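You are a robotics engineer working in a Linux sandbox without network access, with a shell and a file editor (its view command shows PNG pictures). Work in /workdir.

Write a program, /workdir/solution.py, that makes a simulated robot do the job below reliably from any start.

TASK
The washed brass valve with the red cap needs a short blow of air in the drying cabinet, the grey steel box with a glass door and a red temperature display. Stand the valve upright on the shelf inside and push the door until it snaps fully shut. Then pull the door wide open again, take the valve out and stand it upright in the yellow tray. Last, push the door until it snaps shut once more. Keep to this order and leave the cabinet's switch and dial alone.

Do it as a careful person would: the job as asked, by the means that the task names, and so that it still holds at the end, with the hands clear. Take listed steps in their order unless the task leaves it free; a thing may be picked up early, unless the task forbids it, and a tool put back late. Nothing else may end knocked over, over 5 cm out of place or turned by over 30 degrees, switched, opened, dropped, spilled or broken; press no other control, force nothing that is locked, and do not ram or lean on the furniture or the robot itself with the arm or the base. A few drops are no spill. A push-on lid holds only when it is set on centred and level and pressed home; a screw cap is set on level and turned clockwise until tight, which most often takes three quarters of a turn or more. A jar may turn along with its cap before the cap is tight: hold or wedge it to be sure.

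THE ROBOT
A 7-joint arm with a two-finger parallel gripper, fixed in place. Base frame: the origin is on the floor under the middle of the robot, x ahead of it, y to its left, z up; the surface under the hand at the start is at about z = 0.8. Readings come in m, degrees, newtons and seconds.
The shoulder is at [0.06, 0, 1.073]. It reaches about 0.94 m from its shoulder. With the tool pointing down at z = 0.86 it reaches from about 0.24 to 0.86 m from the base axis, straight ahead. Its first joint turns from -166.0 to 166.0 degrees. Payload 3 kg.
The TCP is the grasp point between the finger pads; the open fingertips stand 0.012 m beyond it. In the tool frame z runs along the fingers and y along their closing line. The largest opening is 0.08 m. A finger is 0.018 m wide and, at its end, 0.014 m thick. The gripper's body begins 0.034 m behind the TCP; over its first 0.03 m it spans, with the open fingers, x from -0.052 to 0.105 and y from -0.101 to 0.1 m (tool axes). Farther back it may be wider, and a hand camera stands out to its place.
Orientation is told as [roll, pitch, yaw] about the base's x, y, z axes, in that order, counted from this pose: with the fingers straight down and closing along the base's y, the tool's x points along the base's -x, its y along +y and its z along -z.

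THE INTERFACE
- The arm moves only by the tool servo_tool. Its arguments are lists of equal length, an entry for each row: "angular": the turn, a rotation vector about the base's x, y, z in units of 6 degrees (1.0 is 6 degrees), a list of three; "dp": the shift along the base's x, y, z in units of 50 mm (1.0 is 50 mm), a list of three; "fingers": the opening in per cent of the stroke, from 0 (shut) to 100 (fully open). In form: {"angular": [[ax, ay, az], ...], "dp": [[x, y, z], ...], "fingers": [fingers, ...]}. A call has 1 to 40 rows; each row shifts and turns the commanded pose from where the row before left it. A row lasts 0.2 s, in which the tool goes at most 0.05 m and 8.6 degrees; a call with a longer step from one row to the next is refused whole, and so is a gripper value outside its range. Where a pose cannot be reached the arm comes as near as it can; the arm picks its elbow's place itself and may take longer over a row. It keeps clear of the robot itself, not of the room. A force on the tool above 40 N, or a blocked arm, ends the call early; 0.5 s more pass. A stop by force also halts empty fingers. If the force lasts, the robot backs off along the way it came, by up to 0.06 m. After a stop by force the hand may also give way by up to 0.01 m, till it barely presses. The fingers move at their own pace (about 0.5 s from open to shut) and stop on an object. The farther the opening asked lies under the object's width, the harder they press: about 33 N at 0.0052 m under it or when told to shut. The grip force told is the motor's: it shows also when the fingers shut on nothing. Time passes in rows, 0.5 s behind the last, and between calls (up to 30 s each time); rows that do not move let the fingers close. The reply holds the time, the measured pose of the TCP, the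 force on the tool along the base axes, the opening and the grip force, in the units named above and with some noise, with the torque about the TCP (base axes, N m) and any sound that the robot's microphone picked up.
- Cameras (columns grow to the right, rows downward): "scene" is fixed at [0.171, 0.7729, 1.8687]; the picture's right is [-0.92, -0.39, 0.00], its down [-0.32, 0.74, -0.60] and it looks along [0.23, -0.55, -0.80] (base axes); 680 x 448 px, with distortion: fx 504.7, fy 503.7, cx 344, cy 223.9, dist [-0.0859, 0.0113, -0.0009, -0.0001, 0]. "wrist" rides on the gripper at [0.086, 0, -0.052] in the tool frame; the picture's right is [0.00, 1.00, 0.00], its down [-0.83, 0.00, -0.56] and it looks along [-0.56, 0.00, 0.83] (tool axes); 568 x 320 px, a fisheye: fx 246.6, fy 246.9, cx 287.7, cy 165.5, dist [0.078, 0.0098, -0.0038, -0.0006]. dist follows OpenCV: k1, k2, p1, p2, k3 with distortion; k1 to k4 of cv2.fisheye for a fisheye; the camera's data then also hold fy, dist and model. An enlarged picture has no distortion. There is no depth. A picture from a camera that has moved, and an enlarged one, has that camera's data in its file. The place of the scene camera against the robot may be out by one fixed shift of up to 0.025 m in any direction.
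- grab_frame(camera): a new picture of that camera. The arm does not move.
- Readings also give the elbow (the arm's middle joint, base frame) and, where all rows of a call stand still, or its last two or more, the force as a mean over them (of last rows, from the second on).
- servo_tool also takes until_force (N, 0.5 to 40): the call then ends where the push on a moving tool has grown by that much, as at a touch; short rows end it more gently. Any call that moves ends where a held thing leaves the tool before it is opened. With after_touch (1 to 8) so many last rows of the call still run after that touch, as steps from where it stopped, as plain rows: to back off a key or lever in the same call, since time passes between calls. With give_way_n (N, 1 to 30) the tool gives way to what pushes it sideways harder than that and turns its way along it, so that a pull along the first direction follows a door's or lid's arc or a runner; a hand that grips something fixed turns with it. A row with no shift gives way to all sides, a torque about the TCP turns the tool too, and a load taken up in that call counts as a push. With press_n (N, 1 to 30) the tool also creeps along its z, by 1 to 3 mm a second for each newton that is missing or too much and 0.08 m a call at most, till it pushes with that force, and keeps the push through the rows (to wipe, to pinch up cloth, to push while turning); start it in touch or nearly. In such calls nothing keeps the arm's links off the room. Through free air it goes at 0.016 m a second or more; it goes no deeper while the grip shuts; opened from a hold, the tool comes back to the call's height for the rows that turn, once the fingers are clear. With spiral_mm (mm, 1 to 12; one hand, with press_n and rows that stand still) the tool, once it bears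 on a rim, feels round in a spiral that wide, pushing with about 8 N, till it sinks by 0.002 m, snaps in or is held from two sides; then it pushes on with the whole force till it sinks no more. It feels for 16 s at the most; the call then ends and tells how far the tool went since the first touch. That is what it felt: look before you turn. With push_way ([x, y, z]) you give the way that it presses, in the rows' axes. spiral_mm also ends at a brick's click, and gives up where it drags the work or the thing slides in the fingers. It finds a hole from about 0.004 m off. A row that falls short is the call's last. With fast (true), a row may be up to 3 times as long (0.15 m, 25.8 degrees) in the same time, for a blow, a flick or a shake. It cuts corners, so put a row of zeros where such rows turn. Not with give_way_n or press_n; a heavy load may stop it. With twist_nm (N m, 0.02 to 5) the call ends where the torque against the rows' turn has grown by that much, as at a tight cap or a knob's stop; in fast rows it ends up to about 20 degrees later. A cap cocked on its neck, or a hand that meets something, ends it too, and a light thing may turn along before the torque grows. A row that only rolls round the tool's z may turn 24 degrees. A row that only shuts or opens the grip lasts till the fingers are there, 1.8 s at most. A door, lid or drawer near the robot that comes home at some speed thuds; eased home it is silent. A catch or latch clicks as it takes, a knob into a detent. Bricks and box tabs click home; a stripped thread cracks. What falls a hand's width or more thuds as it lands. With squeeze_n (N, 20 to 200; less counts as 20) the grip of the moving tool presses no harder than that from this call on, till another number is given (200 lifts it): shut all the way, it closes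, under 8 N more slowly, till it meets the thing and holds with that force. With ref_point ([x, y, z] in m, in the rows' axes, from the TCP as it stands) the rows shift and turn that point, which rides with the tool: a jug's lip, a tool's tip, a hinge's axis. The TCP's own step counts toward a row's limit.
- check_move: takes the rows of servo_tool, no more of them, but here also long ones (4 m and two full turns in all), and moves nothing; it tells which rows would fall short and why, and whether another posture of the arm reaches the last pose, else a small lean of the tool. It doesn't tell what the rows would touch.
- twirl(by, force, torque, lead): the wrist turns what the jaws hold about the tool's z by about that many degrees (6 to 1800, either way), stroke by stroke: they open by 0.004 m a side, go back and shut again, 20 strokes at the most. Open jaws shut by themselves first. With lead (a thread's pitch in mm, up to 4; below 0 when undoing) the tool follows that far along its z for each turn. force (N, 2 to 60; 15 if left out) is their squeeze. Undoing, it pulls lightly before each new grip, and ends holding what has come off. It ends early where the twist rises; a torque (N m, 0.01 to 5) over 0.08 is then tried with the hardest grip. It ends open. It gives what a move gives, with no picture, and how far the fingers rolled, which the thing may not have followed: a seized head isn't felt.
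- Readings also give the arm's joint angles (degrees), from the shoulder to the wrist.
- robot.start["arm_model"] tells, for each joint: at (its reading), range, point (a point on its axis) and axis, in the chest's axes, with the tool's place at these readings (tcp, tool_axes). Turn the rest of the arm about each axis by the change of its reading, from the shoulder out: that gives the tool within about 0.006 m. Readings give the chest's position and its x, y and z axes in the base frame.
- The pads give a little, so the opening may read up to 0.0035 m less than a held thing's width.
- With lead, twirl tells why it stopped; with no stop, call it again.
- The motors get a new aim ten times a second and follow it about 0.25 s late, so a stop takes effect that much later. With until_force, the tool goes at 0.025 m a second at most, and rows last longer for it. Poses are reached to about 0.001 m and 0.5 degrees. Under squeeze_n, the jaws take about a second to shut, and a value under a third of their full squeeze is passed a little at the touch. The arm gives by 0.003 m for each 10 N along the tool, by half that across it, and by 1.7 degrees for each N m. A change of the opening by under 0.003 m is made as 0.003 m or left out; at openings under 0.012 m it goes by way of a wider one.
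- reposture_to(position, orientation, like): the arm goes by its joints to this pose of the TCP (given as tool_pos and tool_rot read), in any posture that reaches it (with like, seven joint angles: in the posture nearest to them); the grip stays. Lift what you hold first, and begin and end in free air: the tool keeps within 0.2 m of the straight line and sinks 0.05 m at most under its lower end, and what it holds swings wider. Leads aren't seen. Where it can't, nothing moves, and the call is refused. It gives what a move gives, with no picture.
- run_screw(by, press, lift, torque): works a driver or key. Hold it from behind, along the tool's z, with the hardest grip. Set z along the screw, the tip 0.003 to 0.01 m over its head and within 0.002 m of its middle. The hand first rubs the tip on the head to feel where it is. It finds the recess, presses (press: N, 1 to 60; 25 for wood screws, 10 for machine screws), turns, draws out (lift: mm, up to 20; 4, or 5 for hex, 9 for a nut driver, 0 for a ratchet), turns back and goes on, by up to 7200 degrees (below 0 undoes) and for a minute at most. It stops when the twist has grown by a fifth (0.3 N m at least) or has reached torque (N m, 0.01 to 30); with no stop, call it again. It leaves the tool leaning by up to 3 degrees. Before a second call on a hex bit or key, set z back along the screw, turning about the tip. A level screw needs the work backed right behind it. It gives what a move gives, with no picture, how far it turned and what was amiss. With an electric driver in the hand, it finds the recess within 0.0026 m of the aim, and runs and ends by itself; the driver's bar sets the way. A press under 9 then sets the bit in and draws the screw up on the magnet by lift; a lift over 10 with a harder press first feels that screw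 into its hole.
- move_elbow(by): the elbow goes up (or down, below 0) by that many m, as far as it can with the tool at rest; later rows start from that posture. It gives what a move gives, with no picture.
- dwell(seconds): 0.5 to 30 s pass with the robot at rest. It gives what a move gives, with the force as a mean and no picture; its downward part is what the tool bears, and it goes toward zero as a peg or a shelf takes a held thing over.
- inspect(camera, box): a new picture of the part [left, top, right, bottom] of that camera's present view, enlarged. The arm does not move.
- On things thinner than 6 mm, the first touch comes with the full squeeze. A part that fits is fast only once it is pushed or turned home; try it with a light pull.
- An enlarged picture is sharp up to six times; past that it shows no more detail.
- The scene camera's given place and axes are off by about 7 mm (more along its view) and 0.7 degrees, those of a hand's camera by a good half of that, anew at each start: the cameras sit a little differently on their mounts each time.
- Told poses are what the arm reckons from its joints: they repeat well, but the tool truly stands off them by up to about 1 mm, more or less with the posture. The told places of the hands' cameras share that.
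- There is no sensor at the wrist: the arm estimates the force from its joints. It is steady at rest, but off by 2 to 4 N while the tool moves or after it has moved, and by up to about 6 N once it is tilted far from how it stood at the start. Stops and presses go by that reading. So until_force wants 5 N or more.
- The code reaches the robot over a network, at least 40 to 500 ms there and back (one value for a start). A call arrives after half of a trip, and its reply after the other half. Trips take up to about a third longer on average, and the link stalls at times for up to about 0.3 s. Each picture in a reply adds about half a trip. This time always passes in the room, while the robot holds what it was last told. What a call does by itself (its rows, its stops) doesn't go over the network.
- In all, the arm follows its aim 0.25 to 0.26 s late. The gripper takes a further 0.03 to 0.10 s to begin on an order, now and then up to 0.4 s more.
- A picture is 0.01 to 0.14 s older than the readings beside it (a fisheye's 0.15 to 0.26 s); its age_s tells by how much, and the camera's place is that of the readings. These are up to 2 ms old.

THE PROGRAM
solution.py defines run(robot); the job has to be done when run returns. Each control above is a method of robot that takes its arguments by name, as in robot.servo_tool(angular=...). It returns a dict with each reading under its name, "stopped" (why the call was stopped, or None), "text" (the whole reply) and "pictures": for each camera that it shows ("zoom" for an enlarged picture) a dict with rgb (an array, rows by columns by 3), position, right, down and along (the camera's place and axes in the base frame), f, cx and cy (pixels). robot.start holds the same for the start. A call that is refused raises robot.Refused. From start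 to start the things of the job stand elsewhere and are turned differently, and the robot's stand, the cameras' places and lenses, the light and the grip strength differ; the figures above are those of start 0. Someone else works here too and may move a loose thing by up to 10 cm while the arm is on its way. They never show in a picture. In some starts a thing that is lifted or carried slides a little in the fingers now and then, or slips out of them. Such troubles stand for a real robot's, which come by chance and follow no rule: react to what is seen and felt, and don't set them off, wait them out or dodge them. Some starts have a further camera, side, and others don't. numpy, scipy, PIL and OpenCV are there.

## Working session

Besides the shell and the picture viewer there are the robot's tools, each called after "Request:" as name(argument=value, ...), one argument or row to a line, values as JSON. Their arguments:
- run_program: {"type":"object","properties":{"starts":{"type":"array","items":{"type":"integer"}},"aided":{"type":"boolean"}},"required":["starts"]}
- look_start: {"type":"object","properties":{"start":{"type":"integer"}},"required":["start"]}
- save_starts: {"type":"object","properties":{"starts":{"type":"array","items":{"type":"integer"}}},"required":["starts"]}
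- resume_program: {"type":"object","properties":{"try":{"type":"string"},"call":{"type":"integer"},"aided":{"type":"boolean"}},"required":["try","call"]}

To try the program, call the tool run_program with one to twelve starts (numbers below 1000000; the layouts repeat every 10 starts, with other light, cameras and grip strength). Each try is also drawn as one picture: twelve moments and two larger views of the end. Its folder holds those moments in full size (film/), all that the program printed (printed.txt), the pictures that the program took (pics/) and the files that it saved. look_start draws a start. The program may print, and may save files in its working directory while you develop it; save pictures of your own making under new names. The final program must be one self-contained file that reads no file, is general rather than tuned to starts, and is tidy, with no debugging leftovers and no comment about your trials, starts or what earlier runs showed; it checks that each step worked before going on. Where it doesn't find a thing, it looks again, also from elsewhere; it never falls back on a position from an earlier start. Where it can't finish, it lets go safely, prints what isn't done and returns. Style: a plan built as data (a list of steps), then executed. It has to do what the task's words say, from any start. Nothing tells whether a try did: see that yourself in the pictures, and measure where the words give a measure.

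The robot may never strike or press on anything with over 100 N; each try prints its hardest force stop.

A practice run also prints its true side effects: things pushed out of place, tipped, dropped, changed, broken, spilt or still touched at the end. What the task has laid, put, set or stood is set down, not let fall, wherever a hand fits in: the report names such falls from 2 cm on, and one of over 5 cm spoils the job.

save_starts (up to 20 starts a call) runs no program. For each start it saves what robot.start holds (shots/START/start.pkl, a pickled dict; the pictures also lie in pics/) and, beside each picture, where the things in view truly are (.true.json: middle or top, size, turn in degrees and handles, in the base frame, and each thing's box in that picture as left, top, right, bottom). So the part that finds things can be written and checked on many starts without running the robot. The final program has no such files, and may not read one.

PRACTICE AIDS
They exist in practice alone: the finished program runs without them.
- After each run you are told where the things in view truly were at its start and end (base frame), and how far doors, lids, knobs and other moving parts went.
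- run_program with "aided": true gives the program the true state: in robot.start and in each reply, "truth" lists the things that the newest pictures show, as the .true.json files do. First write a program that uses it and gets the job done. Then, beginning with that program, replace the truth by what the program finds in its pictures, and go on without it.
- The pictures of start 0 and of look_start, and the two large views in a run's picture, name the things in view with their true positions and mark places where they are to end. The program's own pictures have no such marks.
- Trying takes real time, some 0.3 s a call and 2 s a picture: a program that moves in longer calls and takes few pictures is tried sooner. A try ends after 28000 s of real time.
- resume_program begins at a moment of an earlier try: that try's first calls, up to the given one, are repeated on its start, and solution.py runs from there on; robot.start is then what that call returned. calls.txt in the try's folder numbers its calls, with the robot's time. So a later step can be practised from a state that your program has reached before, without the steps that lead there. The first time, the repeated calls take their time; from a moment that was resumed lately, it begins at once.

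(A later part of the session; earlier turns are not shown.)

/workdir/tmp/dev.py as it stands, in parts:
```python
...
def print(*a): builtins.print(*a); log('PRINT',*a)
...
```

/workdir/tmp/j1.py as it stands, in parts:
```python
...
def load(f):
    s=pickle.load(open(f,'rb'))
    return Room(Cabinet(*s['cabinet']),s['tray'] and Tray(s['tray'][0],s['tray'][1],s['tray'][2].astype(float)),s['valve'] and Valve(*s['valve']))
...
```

Request:
run_program(
  starts=[310,311,312,313,314,315,316,317,318,319],
)

```text
start 310: the program ran to its end; ended at 377 s after 205 calls; force stops 0; side effects: none; picture: runs/018_start310/film.png
truly, at the start (base frame, m): relief valve middle [0.45, 0.294, 0.845], turned 5.0 degrees; dryer door middle [0.309, 0.472, 0.98], turned to 100.0 degrees (shut 0.0, open 110.0); stripped parts tray top [0.909, -0.004, 0.804], turned -22.0 degrees
truly, at the end (base frame, m): relief valve middle [0.858, 0.009, 0.849], turned -90.0 degrees; dryer door middle [0.588, 0.458, 0.98], turned to -0.0 degrees (shut 0.0, open 110.0); stripped parts tray top [0.909, -0.004, 0.804], turned -22.0 degrees; setting cap middle [0.858, 0.009, 0.906], turned to 0.5 degrees (shut 0.0, open 180.0); used valve ball middle [0.723, 0.018, 0.826], turned 158.0 degrees; dryer heat dial middle [0.759, 0.284, 1.01], turned to 0.0 degrees (shut 0.0, open 120.0); used valve ball middle [0.788, -0.008, 0.826], turned 158.0 degrees; used rack piston middle [0.761, 0.111, 0.837], turned 158.0 degrees; used rack piston middle [0.83, 0.082, 0.837], turned 158.0 degrees; valve disc middle [0.89, -0.05, 0.812], turned 158.0 degrees; fan switch middle [0.759, 0.284, 0.9], turned to 90.0 degrees (shut 0.0, open 90.0); valve disc middle [0.92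, 0.024, 0.812], turned 158.0 degrees; stripped parts tray middle [0.909, -0.004, 0.812], turned -22.0 degrees; shaft key middle [1.012, -0.121, 0.812], turned -22.0 degrees; shaft key middle [1.027, -0.084, 0.812], turned -22.0 degrees
truly, parts that move: dryer door turns from 0 (shut) to 110 (open) degrees: 100 at the start, -0 to 100.6 on the way, -0 at the end; dryer heat dial turns from 0 (shut) to 120 (open) degrees: 0 at the start, 0 to 0 on the way, 0 at the end; setting cap turns from 0 (shut) to 180 (open) degrees: 0 at the start, 0 to 0.9 on the way, 0.5 at the end; fan switch turns from 0 (shut) to 90 (open) degrees: 90 at the start, 90 to 90 on the way, 90 at the end; coil button slides from 0 (shut) to 4 (open) mm: -0 at the start, -0 to -0 on the way, -0 at the end; bath start button slides from 0 (shut) to 4 (open) mm: -0 at the start, -0 to -0 on the way, -0 at the end
Looking for the valve again: the valve is not in the fingers.
All steps are done.

start 311: the program ran to its end; ended at 426 s after 273 calls; force stops 0; side effects: none; picture: runs/018_start311/film.png
truly, at the start (base frame, m): relief valve middle [0.507, -0.067, 0.845], turned -131.0 degrees; drying shelf top [0.778, -0.269, 0.886], turned -135.0 degrees; dryer door middle [0.684, 0.115, 0.98], turned to 100.0 degrees (shut 0.0, open 110.0); stripped parts tray top [0.289, -0.39, 0.804], turned -135.0 degrees; dryer heat dial middle [0.496, -0.335, 1.01], turned to 0.0 degrees (shut 0.0, open 120.0); setting cap middle [0.507, -0.067, 0.903], turned to 0.0 degrees (shut 0.0, open 180.0); fan switch middle [0.496, -0.335, 0.9], turned to 90.0 degrees (shut 0.0, open 90.0); used valve ball middle [0.381, -0.227, 0.826], turned 45.0 degrees; used valve ball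 middle [0.332, -0.276, 0.826], turned 45.0 degrees; used rack piston middle [0.452, -0.298, 0.837], turned 45.0 degrees; used rack piston middle [0.399, -0.351, 0.837], turned 45.0 degrees; valve disc middle [0.254, -0.354, 0.812], turned 45.0 degrees; valve disc middle [0.31, -0.411, 0.812], turned 45.0 degrees; stripped parts tray middle [0.289, -0.39, 0.812], turned -135.0 degrees
truly, at the end (base frame, m): relief valve middle [0.201, -0.531, 0.849], turned 178.0 degrees; drying shelf top [0.778, -0.269, 0.886], turned -135.0 degrees; dryer door middle [0.67, -0.164, 0.98], turned to -0.0 degrees (shut 0.0, open 110.0); stripped parts tray top [0.289, -0.39, 0.804], turned -135.0 degrees; setting cap middle [0.201, -0.531, 0.906], turned to 0.1 degrees (shut 0.0, open 180.0); shaft key middle [0.169, -0.467, 0.812], turned -135.0 degrees; shaft key middle [0.141, -0.439, 0.812], turned -135.0 degrees; valve disc middle [0.254, -0.354, 0.812], turned 45.0 degrees; valve disc middle [0.31, -0.411, 0.812], turned 45.0 degrees; stripped parts tray middle [0.289, -0.39, 0.812], turned -135.0 degrees; dryer heat dial middle [0.496, -0.335, 1.01], turned to 0.0 degrees (shut 0.0, open 120.0); coil button middle [0.354, -0.651, 0.853], slid to -0.0 (shut 0.0, open 0.004); used valve ball middle [0.332, -0.276, 0.826], turned 45.0 degrees; used rack piston middle [0.399, -0.351, 0.837], turned 45.0 degrees; fan switch middle [0.496, -0.335, 0.9], turned to 90.0 degrees (shut 0.0, open 90.0); used valve ball middle [0.381, -0.227, 0.826], turned 45.0 degrees
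truly, parts that move: dryer door turns from 0 (shut) to 110 (open) degrees: 100 at the start, 0 to 100 on the way, -0 at the end; dryer heat dial turns from 0 (shut) to 120 (open) degrees: 0 at the start, 0 to 0 on the way, 0 at the end; setting cap turns from 0 (shut) to 180 (open) degrees: 0 at the start, 0 to 0.5 on the way, 0.1 at the end; fan switch turns from 0 (shut) to 90 (open) degrees: 90 at the start, 90 to 90 on the way, 90 at the end; coil button slides from 0 (shut) to 4 (open) mm: -0 at the start, -0 to -0 on the way, -0 at the end; bath start button slides from 0 (shut) to 4 (open) mm: -0 at the start, -0 to -0 on the way, -0 at the end
Looking for the valve again: the valve is not in the fingers.
All steps are done.

start 312: the program ran to its end; ended at 293 s after 179 calls; force stops 0; side effects: none; picture: runs/018_start312/film.png
truly, at the start (base frame, m): relief valve middle [0.383, 0.363, 0.845], turned -142.0 degrees; drying shelf top [0.622, 0.636, 0.886], turned -45.0 degrees; dryer door middle [0.238, 0.543, 0.98], turned to 100.0 degrees (shut 0.0, open 110.0); stripped parts tray top [0.82, 0.033, 0.804], turned 150.0 degrees; setting cap middle [0.383, 0.363, 0.903], turned to 0.0 degrees (shut 0.0, open 180.0); bath start button middle [0.248, 0.814, 0.86], slid to -0.0 (shut 0.0, open 0.004)
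truly, at the end (base frame, m): relief valve middle [0.723, 0.043, 0.849], turned -177.0 degrees; drying shelf top [0.622, 0.636, 0.886], turned -45.0 degrees; dryer door middle [0.517, 0.528, 0.98], turned to -0.0 degrees (shut 0.0, open 110.0); stripped parts tray top [0.82, 0.033, 0.804], turned 150.0 degrees; setting cap middle [0.723, 0.043, 0.906], turned to 0.0 degrees (shut 0.0, open 180.0); shaft key middle [0.713, 0.129, 0.812], turned 150.0 degrees; shaft key middle [0.733, 0.163, 0.812], turned 150.0 degrees; valve disc middle [0.805, 0.007, 0.812], turned -30.0 degrees; dryer heat dial middle [0.688, 0.355, 1.01], turned to 0.0 degrees (shut 0.0, open 120.0); stripped parts tray middle [0.82, 0.033, 0.812], turned 150.0 degrees; valve disc middle [0.844, 0.077, 0.812], turned -30.0 degrees; fan switch middle [0.688, 0.355, 0.9], turned to 90.0 degrees (shut 0.0, open 90.0); used rack piston middle [0.886, -0.062, 0.837], turned -30.0 degrees; used valve ball middle [0.94, 0.022, 0.826], turned -30.0 degrees; used rack piston middle [0.951, -0.099, 0.837], turned -30.0 degrees; used valve ball middle [1.001, -0.013, 0.826], turned -30.0 degrees
truly, parts that move: dryer door turns from 0 (shut) to 110 (open) degrees: 100 at the start, -0 to 100.7 on the way, -0 at the end; setting cap turns from 0 (shut) to 180 (open) degrees: 0 at the start, 0 to 0 on the way, 0 at the end; bath start button slides from 0 (shut) to 4 (open) mm: -0 at the start, -0 to -0 on the way, -0 at the end; dryer heat dial turns from 0 (shut) to 120 (open) degrees: 0 at the start, 0 to 0 on the way, 0 at the end; fan switch turns from 0 (shut) to 90 (open) degrees: 90 at the start, 90 to 90 on the way, 90 at the end; coil button slides from 0 (shut) to 4 (open) mm: -0 at the start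, -0 to -0 on the way, -0 at the end
All steps are done.

start 313: the program ran to its end; ended at 437 s after 252 calls; force stops 0; side effects: none; picture: runs/018_start313/film.png
truly, at the start (base frame, m): relief valve middle [0.523, -0.112, 0.845], turned -80.0 degrees; drying shelf top [0.848, -0.34, 0.886], turned -135.0 degrees; dryer door middle [0.755, 0.044, 0.98], turned to 100.0 degrees (shut 0.0, open 110.0); stripped parts tray top [0.284, -0.461, 0.804], turned 48.0 degrees; setting cap middle [0.523, -0.112, 0.903], turned to 0.0 degrees (shut 0.0, open 180.0)
truly, at the end (base frame, m): relief valve middle [0.315, -0.365, 0.849], turned -141.0 degrees; drying shelf top [0.848, -0.34, 0.886], turned -135.0 degrees; dryer door middle [0.741, -0.235, 0.98], turned to -0.0 degrees (shut 0.0, open 110.0); stripped parts tray top [0.284, -0.461, 0.804], turned 48.0 degrees; setting cap middle [0.315, -0.365, 0.906], turned to 17.1 degrees (shut 0.0, open 180.0); valve disc middle [0.262, -0.441, 0.812], turned -132.0 degrees; dryer heat dial middle [0.567, -0.406, 1.01], turned to 0.0 degrees (shut 0.0, open 120.0); shaft key middle [0.4, -0.378, 0.812], turned 48.0 degrees; stripped parts tray middle [0.284, -0.461, 0.812], turned 48.0 degrees; shaft key middle [0.43, -0.404, 0.812], turned 48.0 degrees; valve disc middle [0.321, -0.495, 0.812], turned -132.0 degrees; used rack piston middle [0.177, -0.505, 0.837], turned -132.0 degrees; fan switch middle [0.567, -0.406, 0.9], turned to 90.0 degrees (shut 0.0, open 90.0); used valve ball middle [0.247, -0.576, 0.826], turned -132.0 degrees; used rack piston middle [0.126, -0.561, 0.837], turned -132.0 degrees; used valve ball middle [0.2, -0.628, 0.826], turned -132.0 degrees
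truly, parts that move: dryer door turns from 0 (shut) to 110 (open) degrees: 100 at the start, -0 to 100 on the way, -0 at the end; setting cap turns from 0 (shut) to 180 (open) degrees: 0 at the start, 0 to 17.1 on the way, 17.1 at the end; dryer heat dial turns from 0 (shut) to 120 (open) degrees: 0 at the start, 0 to 0 on the way, 0 at the end; fan switch turns from 0 (shut) to 90 (open) degrees: 90 at the start, 90 to 90 on the way, 90 at the end; coil button slides from 0 (shut) to 4 (open) mm: -0 at the start, -0 to -0 on the way, -0 at the end; bath start button slides from 0 (shut) to 4 (open) mm: -0 at the start, -0 to -0 on the way, -0 at the end
Looking for the valve again: the valve is not in the fingers.
Looking for the valve again: the valve is no longer where it was.
All steps are done.

start 314: the program ran to its end; ended at 423 s after 197 calls; force stops 0; side effects: none; picture: runs/018_start314/film.png
truly, at the start (base frame, m): relief valve middle [0.578, -0.013, 0.845], turned -167.0 degrees; drying shelf top [0.813, -0.234, 0.886], turned -135.0 degrees; dryer door middle [0.72, 0.15, 0.98], turned to 100.0 degrees (shut 0.0, open 110.0); stripped parts tray top [0.19, -0.407, 0.804], turned 39.0 degrees; dryer heat dial middle [0.531, -0.3, 1.01], turned to 0.0 degrees (shut 0.0, open 120.0); fan switch middle [0.531, -0.3, 0.9], turned to 90.0 degrees (shut 0.0, open 90.0); setting cap middle [0.578, -0.013, 0.903], turned to 0.0 degrees (shut 0.0, open 180.0); shaft key middle [0.317, -0.341, 0.812], turned 39.0 degrees; shaft key middle [0.343, -0.372, 0.812], turned 39.0 degrees
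truly, at the end (base frame, m): relief valve middle [0.218, -0.331, 0.849], turned 105.0 degrees; drying shelf top [0.813, -0.234, 0.886], turned -135.0 degrees; dryer door middle [0.705, -0.129, 0.98], turned to -0.0 degrees (shut 0.0, open 110.0); stripped parts tray top [0.19, -0.407, 0.804], turned 39.0 degrees; setting cap middle [0.218, -0.331, 0.906], turned to 0.0 degrees (shut 0.0, open 180.0); valve disc middle [0.171, -0.383, 0.812], turned -141.0 degrees; shaft key middle [0.317, -0.341, 0.812], turned 39.0 degrees; stripped parts tray middle [0.19, -0.407, 0.812], turned 39.0 degrees; valve disc middle [0.222, -0.445, 0.812], turned -141.0 degrees; shaft key middle [0.343, -0.372, 0.812], turned 39.0 degrees; used rack piston middle [0.077, -0.434, 0.837], turned -141.0 degrees; dryer heat dial middle [0.531, -0.3, 1.01], turned to 0.0 degrees (shut 0.0, open 120.0); used valve ball middle [0.137, -0.515, 0.826], turned -141.0 degrees; used rack piston middle [0.019, -0.482, 0.837], turned -141.0 degrees; fan switch middle [0.531, -0.3, 0.9], turned to 90.0 degrees (shut 0.0, open 90.0); used valve ball middle [0.082, -0.559, 0.826], turned -141.0 degrees
truly, parts that move: dryer door turns from 0 (shut) to 110 (open) degrees: 100 at the start, -0 to 100 on the way, -0 at the end; dryer heat dial turns from 0 (shut) to 120 (open) degrees: 0 at the start, 0 to 0 on the way, 0 at the end; fan switch turns from 0 (shut) to 90 (open) degrees: 90 at the start, 90 to 90 on the way, 90 at the end; setting cap turns from 0 (shut) to 180 (open) degrees: 0 at the start, 0 to 0 on the way, 0 at the end; coil button slides from 0 (shut) to 4 (open) mm: -0 at the start, -0 to -0 on the way, -0 at the end; bath start button slides from 0 (shut) to 4 (open) mm: -0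 at the start, -0 to -0 on the way, -0 at the end
All steps are done.

start 315: the program ran to its end; ended at 575 s after 316 calls; force stops 0; side effects: none; picture: runs/018_start315/film.png
truly, at the start (base frame, m): relief valve middle [0.467, 0.111, 0.845], turned 132.0 degrees; drying shelf top [0.74, 0.26, 0.886], turned -90.0 degrees; dryer door middle [0.401, 0.449, 0.98], turned to 94.7 degrees (shut 0.0, open 110.0); stripped parts tray top [0.495, -0.398, 0.804], turned -55.0 degrees
truly, at the end (base frame, m): relief valve middle [0.605, -0.447, 0.849], turned 108.0 degrees; dryer door middle [0.589, 0.258, 0.98], turned to -0.0 degrees (shut 0.0, open 110.0); stripped parts tray top [0.495, -0.398, 0.804], turned -55.0 degrees; setting cap middle [0.605, -0.447, 0.906], turned to 0.0 degrees (shut 0.0, open 180.0); valve disc middle [0.52, -0.381, 0.812], turned 125.0 degrees; stripped parts tray middle [0.495, -0.398, 0.812], turned -55.0 degrees; valve disc middle [0.454, -0.427, 0.812], turned 125.0 degrees; coil button middle [0.71, -0.31, 0.853], slid to -0.0 (shut 0.0, open 0.004); shaft key middle [0.551, -0.53, 0.812], turned -55.0 degrees; used rack piston middle [0.475, -0.283, 0.837], turned 125.0 degrees; used valve ball middle [0.391, -0.337, 0.826], turned 125.0 degrees; shaft key middle [0.519, -0.553, 0.812], turned -55.0 degrees; used rack piston middle [0.432, -0.222, 0.837], turned 125.0 degrees; used valve ball middle [0.35, -0.28, 0.826], turned 125.0 degrees; dryer heat dial middle [0.588, 0.014, 1.01], turned to 0.0 degrees (shut 0.0, open 120.0); plate switch middle [0.578, -0.77, 0.872], turned to 0.0 degrees (shut 0.0, open 90.0)
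truly, parts that move: dryer door turns from 0 (shut) to 110 (open) degrees: 94.7 at the start, -0 to 99.3 on the way, -0 at the end; dryer heat dial turns from 0 (shut) to 120 (open) degrees: 0 at the start, 0 to 0 on the way, 0 at the end; setting cap turns from 0 (shut) to 180 (open) degrees: 0 at the start, 0 to 0.1 on the way, 0 at the end; fan switch turns from 0 (shut) to 90 (open) degrees: 90 at the start, 90 to 90 on the way, 90 at the end; coil button slides from 0 (shut) to 4 (open) mm: -0 at the start, -0 to -0 on the way, -0 at the end; plate switch turns from 0 (shut) to 90 (open) degrees: 0 at the start, 0 to 0 on the way, 0 at the end; bath start button slides from 0 (shut) to 4 (open) mm: -0 at the start, -0 to -0 on the way, -0 at the end; slurry button slides from 0 (shut) to 4 (open) mm: -0 at the start, -0 to -0 on the way, -0 at the end
Looking for the valve again: the valve is not in the fingers.
Looking for the valve again: the valve is no longer where it was.
Looking for the valve again: the valve is no longer where it was.
Looking for the valve again: the valve is not in the fingers.
Looking for the valve again: the valve is no longer where it was.
All steps are done.

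start 316: the program ran to its end; ended at 301 s after 175 calls; force stops 0; side effects: none; picture: runs/018_start316/film.png
truly, at the start (base frame, m): relief valve middle [0.512, 0.226, 0.845], turned 24.0 degrees; drying shelf top [0.693, 0.566, 0.886], turned -45.0 degrees; dryer door middle [0.309, 0.472, 0.98], turned to 100.0 degrees (shut 0.0, open 110.0); stripped parts tray top [0.92, -0.074, 0.804], turned 137.0 degrees; bath start button middle [0.319, 0.743, 0.86], slid to -0.0 (shut 0.0, open 0.004); setting cap middle [0.512, 0.226, 0.903], turned to 0.0 degrees (shut 0.0, open 180.0); shop rag middle [0.17, 0.67, 0.801], its own corners [[0.315, 0.685, 0.801], [0.167, 0.809, 0.806], [0.038, 0.662, 0.801], [0.186, 0.536, 0.801]], 100% lying open
truly, at the end (base frame, m): relief valve middle [0.809, -0.021, 0.849], turned -27.0 degrees; drying shelf top [0.693, 0.566, 0.886], turned -45.0 degrees; dryer door middle [0.588, 0.458, 0.98], turned to -0.0 degrees (shut 0.0, open 110.0); stripped parts tray top [0.92, -0.074, 0.804], turned 137.0 degrees; setting cap middle [0.809, -0.021, 0.906], turned to 0.0 degrees (shut 0.0, open 180.0); shaft key middle [0.837, 0.043, 0.812], turned 137.0 degrees; dryer heat dial middle [0.759, 0.284, 1.01], turned to 0.0 degrees (shut 0.0, open 120.0); shaft key middle [0.865, 0.072, 0.812], turned 137.0 degrees; valve disc middle [0.9, -0.096, 0.812], turned -43.0 degrees; stripped parts tray middle [0.92, -0.074, 0.812], turned 137.0 degrees; valve disc middle [0.954, -0.037, 0.812], turned -43.0 degrees; fan switch middle [0.759, 0.284, 0.9], turned to 90.0 degrees (shut 0.0, open 90.0); used rack piston middle [0.963, -0.182, 0.837], turned -43.0 degrees; used valve ball middle [1.035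, -0.112, 0.826], turned -43.0 degrees; coil button middle [1.075, 0.142, 0.853], slid to -0.0 (shut 0.0, open 0.004)
truly, parts that move: dryer door turns from 0 (shut) to 110 (open) degrees: 100 at the start, -0 to 101 on the way, -0 at the end; bath start button slides from 0 (shut) to 4 (open) mm: -0 at the start, -0 to -0 on the way, -0 at the end; setting cap turns from 0 (shut) to 180 (open) degrees: 0 at the start, 0 to 0 on the way, 0 at the end; dryer heat dial turns from 0 (shut) to 120 (open) degrees: 0 at the start, 0 to 0 on the way, 0 at the end; fan switch turns from 0 (shut) to 90 (open) degrees: 90 at the start, 90 to 90 on the way, 90 at the end; coil button slides from 0 (shut) to 4 (open) mm: -0 at the start, -0 to -0 on the way, -0 at the end
All steps are done.

start 317: the program ran to its end; ended at 305 s after 177 calls; force stops 0; side effects: none; picture: runs/018_start317/film.png
truly, at the start (base frame, m): relief valve middle [0.302, 0.497, 0.845], turned 129.0 degrees; drying shelf top [0.622, 0.636, 0.886], turned -45.0 degrees; dryer door middle [0.238, 0.543, 0.98], turned to 100.0 degrees (shut 0.0, open 110.0); stripped parts tray top [0.779, 0.094, 0.804], turned 141.0 degrees; setting cap middle [0.302, 0.497, 0.903], turned to 0.0 degrees (shut 0.0, open 180.0); bath start button middle [0.248, 0.814, 0.86], slid to -0.0 (shut 0.0, open 0.004)
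truly, at the end (base frame, m): relief valve middle [0.685, 0.123, 0.849], turned -10.0 degrees; drying shelf top [0.622, 0.636, 0.886], turned -45.0 degrees; dryer door middle [0.517, 0.528, 0.98], turned to -0.0 degrees (shut 0.0, open 110.0); stripped parts tray top [0.779, 0.094, 0.804], turned 141.0 degrees; setting cap middle [0.685, 0.123, 0.906], turned to 0.0 degrees (shut 0.0, open 180.0); dryer heat dial middle [0.688, 0.355, 1.01], turned to 0.0 degrees (shut 0.0, open 120.0); shaft key middle [0.688, 0.205, 0.812], turned 141.0 degrees; fan switch middle [0.688, 0.355, 0.9], turned to 90.0 degrees (shut 0.0, open 90.0); valve disc middle [0.76, 0.071, 0.812], turned -39.0 degrees; shaft key middle [0.713, 0.236, 0.812], turned 141.0 degrees; stripped parts tray middle [0.779, 0.094, 0.812], turned 141.0 degrees; valve disc middle [0.81, 0.133, 0.812], turned -39.0 degrees; used rack piston middle [0.829, -0.011, 0.837], turned -39.0 degrees; used valve ball middle [0.896, 0.064, 0.826], turned -39.0 degrees; used rack piston middle [0.888, -0.057, 0.837], turned -39.0 degrees; used valve ball middle [0.95, 0.021, 0.826], turned -39.0 degrees
truly, parts that move: dryer door turns from 0 (shut) to 110 (open) degrees: 100 at the start, -0 to 100.1 on the way, -0 at the end; setting cap turns from 0 (shut) to 180 (open) degrees: 0 at the start, 0 to 0 on the way, 0 at the end; bath start button slides from 0 (shut) to 4 (open) mm: -0 at the start, -0 to -0 on the way, -0 at the end; dryer heat dial turns from 0 (shut) to 120 (open) degrees: 0 at the start, 0 to 0 on the way, 0 at the end; fan switch turns from 0 (shut) to 90 (open) degrees: 90 at the start, 90 to 90 on the way, 90 at the end; coil button slides from 0 (shut) to 4 (open) mm: -0 at the start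, -0 to -0 on the way, -0 at the end
All steps are done.

start 318: the program ran to its end; ended at 316 s after 178 calls; force stops 0; side effects: none; picture: runs/018_start318/film.png
truly, at the start (base frame, m): relief valve middle [0.488, 0.379, 0.845], turned 102.0 degrees; drying shelf top [0.622, 0.636, 0.886], turned -45.0 degrees; dryer door middle [0.238, 0.543, 0.98], turned to 100.0 degrees (shut 0.0, open 110.0); stripped parts tray top [0.912, 0.003, 0.804], turned -56.0 degrees; setting cap middle [0.488, 0.379, 0.903], turned to 0.0 degrees (shut 0.0, open 180.0)
truly, at the end (base frame, m): relief valve middle [0.953, -0.05, 0.849], turned 67.0 degrees; dryer door middle [0.517, 0.528, 0.98], turned to -0.0 degrees (shut 0.0, open 110.0); stripped parts tray top [0.912, 0.003, 0.804], turned -56.0 degrees; setting cap middle [0.953, -0.05, 0.906], turned to 0.0 degrees (shut 0.0, open 180.0); valve disc middle [0.871, -0.025, 0.812], turned 124.0 degrees; used valve ball middle [0.809, 0.066, 0.826], turned 124.0 degrees; stripped parts tray middle [0.912, 0.003, 0.812], turned -56.0 degrees; valve disc middle [0.937, 0.02, 0.812], turned 124.0 degrees; used valve ball middle [0.769, 0.123, 0.826], turned 124.0 degrees; shaft key middle [0.933, -0.152, 0.812], turned -56.0 degrees; used rack piston middle [0.894, 0.118, 0.837], turned 124.0 degrees; shaft key middle [0.966, -0.13, 0.812], turned -56.0 degrees; used rack piston middle [0.852, 0.18, 0.837], turned 124.0 degrees; coil button middle [1.004, 0.212, 0.853], slid to -0.0 (shut 0.0, open 0.004); dryer heat dial middle [0.688, 0.355, 1.01], turned to 0.0 degrees (shut 0.0, open 120.0); fan switch middle [0.688, 0.355, 0.9], turned to 90.0 degrees (shut 0.0, open 90.0)
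truly, parts that move: dryer door turns from 0 (shut) to 110 (open) degrees: 100 at the start, -0 to 100 on the way, -0 at the end; setting cap turns from 0 (shut) to 180 (open) degrees: 0 at the start, 0 to 0 on the way, 0 at the end; dryer heat dial turns from 0 (shut) to 120 (open) degrees: 0 at the start, 0 to 0 on the way, 0 at the end; fan switch turns from 0 (shut) to 90 (open) degrees: 90 at the start, 90 to 90 on the way, 90 at the end; coil button slides from 0 (shut) to 4 (open) mm: -0 at the start, -0 to -0 on the way, -0 at the end; bath start button slides from 0 (shut) to 4 (open) mm: -0 at the start, -0 to -0 on the way, -0 at the end; plate switch turns from 0 (shut) to 90 (open) degrees: 0 at the start, 0 to 0 on the way, 0 at the end; slurry button slides from 0 (shut) to 4 (open) mm: -0 at the start, -0 to -0 on the way, -0 at the end
All steps are done.

start 319: the program ran to its end; ended at 335 s after 196 calls; force stops 0; side effects: none; picture: runs/018_start319/film.png
truly, at the start (base frame, m): relief valve middle [0.371, 0.306, 0.845], turned -135.0 degrees; drying shelf top [0.74, 0.26, 0.886], turned -90.0 degrees; dryer door middle [0.402, 0.465, 0.98], turned to 100.0 degrees (shut 0.0, open 110.0); stripped parts tray top [0.494, -0.302, 0.804], turned -111.0 degrees; setting cap middle [0.371, 0.306, 0.903], turned to 0.0 degrees (shut 0.0, open 180.0)
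truly, at the end (base frame, m): relief valve middle [0.48, -0.453, 0.849], turned 127.0 degrees; drying shelf top [0.74, 0.26, 0.886], turned -90.0 degrees; dryer door middle [0.589, 0.258, 0.98], turned to -0.0 degrees (shut 0.0, open 110.0); stripped parts tray top [0.494, -0.302, 0.804], turned -111.0 degrees; setting cap middle [0.48, -0.453, 0.906], turned to 0.1 degrees (shut 0.0, open 180.0); shaft key middle [0.416, -0.422, 0.812], turned -111.0 degrees; shaft key middle [0.378, -0.407, 0.812], turned -111.0 degrees; valve disc middle [0.447, -0.284, 0.812], turned 69.0 degrees; valve disc middle [0.522, -0.313, 0.812], turned 69.0 degrees; stripped parts tray middle [0.494, -0.302, 0.812], turned -111.0 degrees; used valve ball middle [0.487, -0.181, 0.826], turned 69.0 degrees; used rack piston middle [0.579, -0.222, 0.837], turned 69.0 degrees; coil button middle [0.711, -0.31, 0.853], slid to -0.0 (shut 0.0, open 0.004); used valve ball middle [0.512, -0.116, 0.826], turned 69.0 degrees; used rack piston middle [0.606, -0.152, 0.837], turned 69.0 degrees
truly, parts that move: dryer door turns from 0 (shut) to 110 (open) degrees: 100 at the start, -0 to 100 on the way, -0 at the end; setting cap turns from 0 (shut) to 180 (open) degrees: 0 at the start, 0 to 0.2 on the way, 0.1 at the end; dryer heat dial turns from 0 (shut) to 120 (open) degrees: 0 at the start, 0 to 0 on the way, 0 at the end; fan switch turns from 0 (shut) to 90 (open) degrees: 90 at the start, 90 to 90 on the way, 90 at the end; coil button slides from 0 (shut) to 4 (open) mm: -0 at the start, -0 to -0 on the way, -0 at the end; plate switch turns from 0 (shut) to 90 (open) degrees: 0 at the start, 0 to 0 on the way, 0 at the end; bath start button slides from 0 (shut) to 4 (open) mm: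 -0 at the start, -0 to -0 on the way, -0 at the end
Looking for the valve again: the valve is not in the fingers.
All steps are done.
```

```bash
cd /workdir; md5sum solution.py tmp/final_v2.py runs/018_start319/solution.py; cat > tmp/ver.py <<'EOF'
import glob,json,re,numpy as np
from PIL import Image,ImageDraw
ends={310:((0.858,0.009),(0.909,-0.004),-22),311:((0.201,-0.531),(0.289,-0.39),-135),312:((0.723,0.043),(0.82,0.033),150),313:((0.315,-0.365),(0.284,-0.461),48),314:((0.218,-0.331),(0.19,-0.407),39),315:((0.605,-0.447),(0.495,-0.398),-55),316:((0.809,-0.021),(0.92,-0.074),137),317:((0.685,0.123),(0.779,0.094),141),318:((0.953,-0.05),(0.912,0.003),-56),319:((0.48,-0.453),(0.494,-0.302),-111)}
cab={0:(0.455,0.582,45),6:(0.455,0.582,45),2:(0.384,0.653,45),7:(0.384,0.653,45),8:(0.384,0.653,45),5:(0.583,0.44,0),9:(0.583,0.44,0),1:(0.794,-0.031,-45),3:(0.865,-0.101,-45),4:(0.829,0.005,-45)}
def rot(a): a=np.radians(a); return np.array([[np.cos(a),-np.sin(a)],[np.sin(a),np.cos(a)]])
W,H=284,160; M=Image.new('RGB',(6*W,5*H))
for i,(s,(v,t,a)) in enumerate(ends.items()):
    d=f'runs/018_start{s}'; calls=[l.split() for l in open(d+'/calls.txt')]
    kinds=''.join(c[3][0] for c in calls); shots=[k for k,c in enumerate(kinds) if c in 'gi']
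    pics=sorted(p for p in glob.glob(d+'/pics/*_wrist.png') if not p.endswith('000_wrist.png'))
    grabs=[k for k,c in enumerate(kinds) if c=='g']; assert len(grabs)==len(pics),(len(grabs),len(pics))
    first=re.search('s{11,}',kinds).end(); n=next(j for j,k in enumerate(grabs) if k>=first)
    x,y,yaw=cab[s%10]
    def loc(p): return (np.array(json.load(open(p[:-4]+'.json'))['position'])[:2]-(x,y))@rot(yaw), json.load(open(p[:-4]+'.json'))['position'][2]
    m=next(j for j in range(n+1,len(pics)) if loc(pics[j])[1]<1.13 and abs(loc(pics[j])[0][1]+0.18)<0.1)
    for col,p in enumerate((pics[n],pics[m],pics[-1])):
        im=Image.open(p).convert('RGB').resize((W,H)); ImageDraw.Draw(im).text((3,3),f'{s} '+('shut','reopened','end')[col],fill=(0,255,255)); M.paste(im,((i//5*3+col)*W,i%5*H))
    l=(np.array(v)-t)@rot(a); print(s,'valve in tray frame',l.round(3),'to rim %.3f'%(np.array([0.23,0.11])-abs(l)).min(),'slips',open(d+'/printed.txt').read().count('not in the fingers'))
M.save('tmp/verify_last10.png')
EOF
python tmp/ver.py
```

```text
2752ad6d96abfa24ba331e928e99e66c  solution.py
2752ad6d96abfa24ba331e928e99e66c  tmp/final_v2.py
2752ad6d96abfa24ba331e928e99e66c  runs/018_start319/solution.py
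310 valve in tray frame [-0.052 -0.007] to rim 0.103 slips 1
311 valve in tray frame [0.162 0.037] to rim 0.068 slips 1
312 valve in tray frame [0.089 0.04 ] to rim 0.070 slips 0
313 valve in tray frame [0.092 0.041] to rim 0.069 slips 1
314 valve in tray frame [0.07  0.041] to rim 0.069 slips 0
315 valve in tray frame [0.103 0.062] to rim 0.048 slips 2
316 valve in tray frame [0.117 0.037] to rim 0.073 slips 0
317 valve in tray frame [0.091 0.037] to rim 0.073 slips 0
318 valve in tray frame [0.067 0.004] to rim 0.106 slips 0
319 valve in tray frame [0.146 0.041] to rim 0.069 slips 1
```

View /workdir/tmp/verify_last10.png

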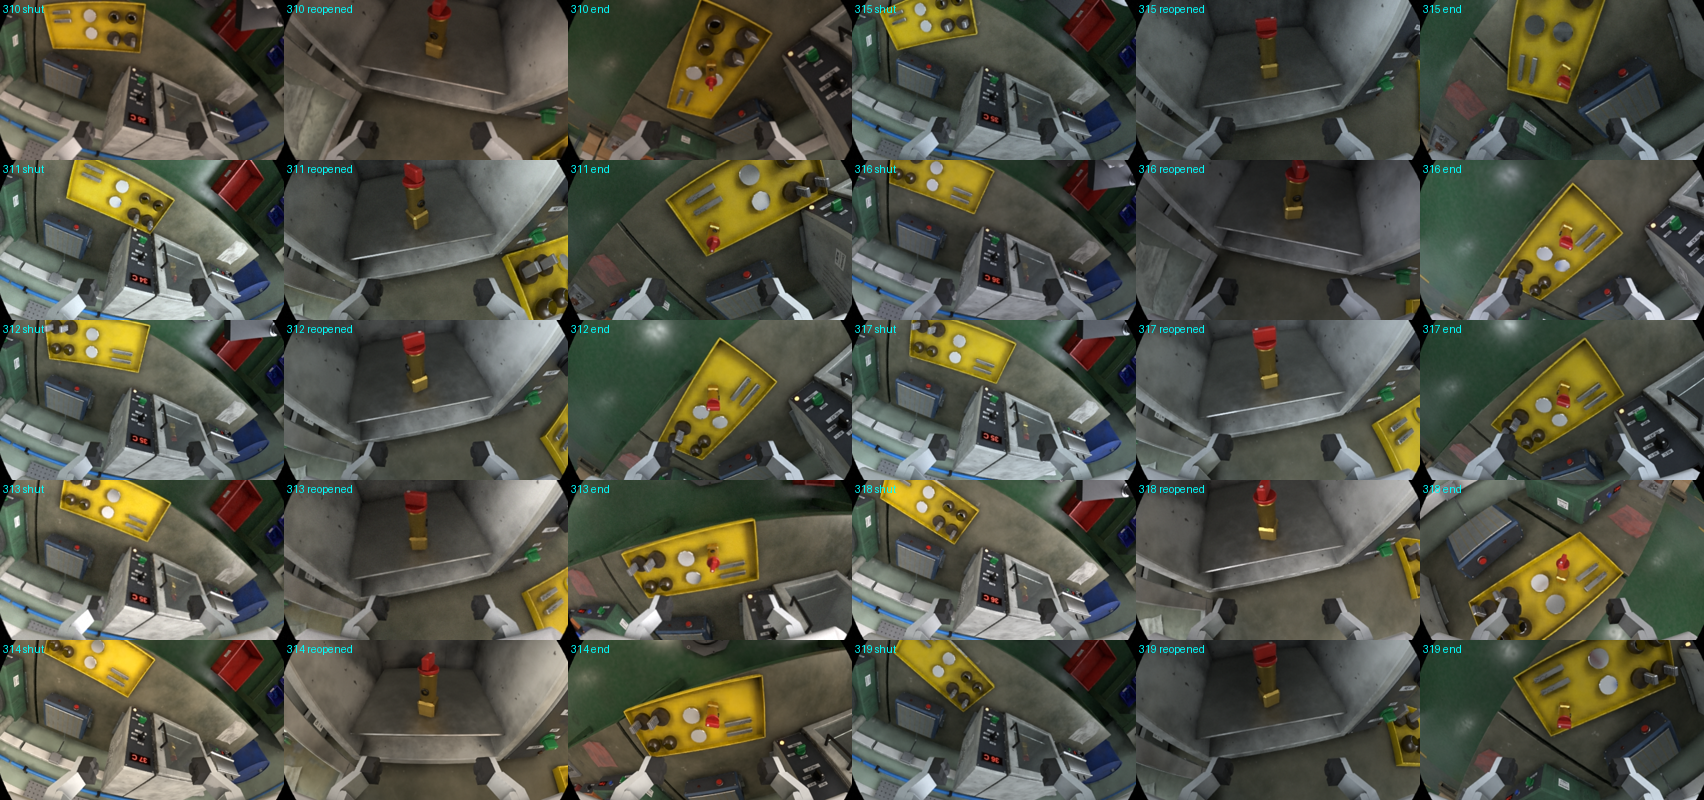

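```bash
cd /workdir && md5sum solution.py tmp/final_v2.py && wc -l solution.py && python -m py_compile solution.py && echo ok && ls runs | tail -5 && ls runs/018
```

```text
2752ad6d96abfa24ba331e928e99e66c  solution.py
2752ad6d96abfa24ba331e928e99e66c  tmp/final_v2.py
1998 solution.py
ok
018_start315
018_start316
018_start317
018_start318
018_start319ls: cannot access 'runs/018': No such file or directory
```

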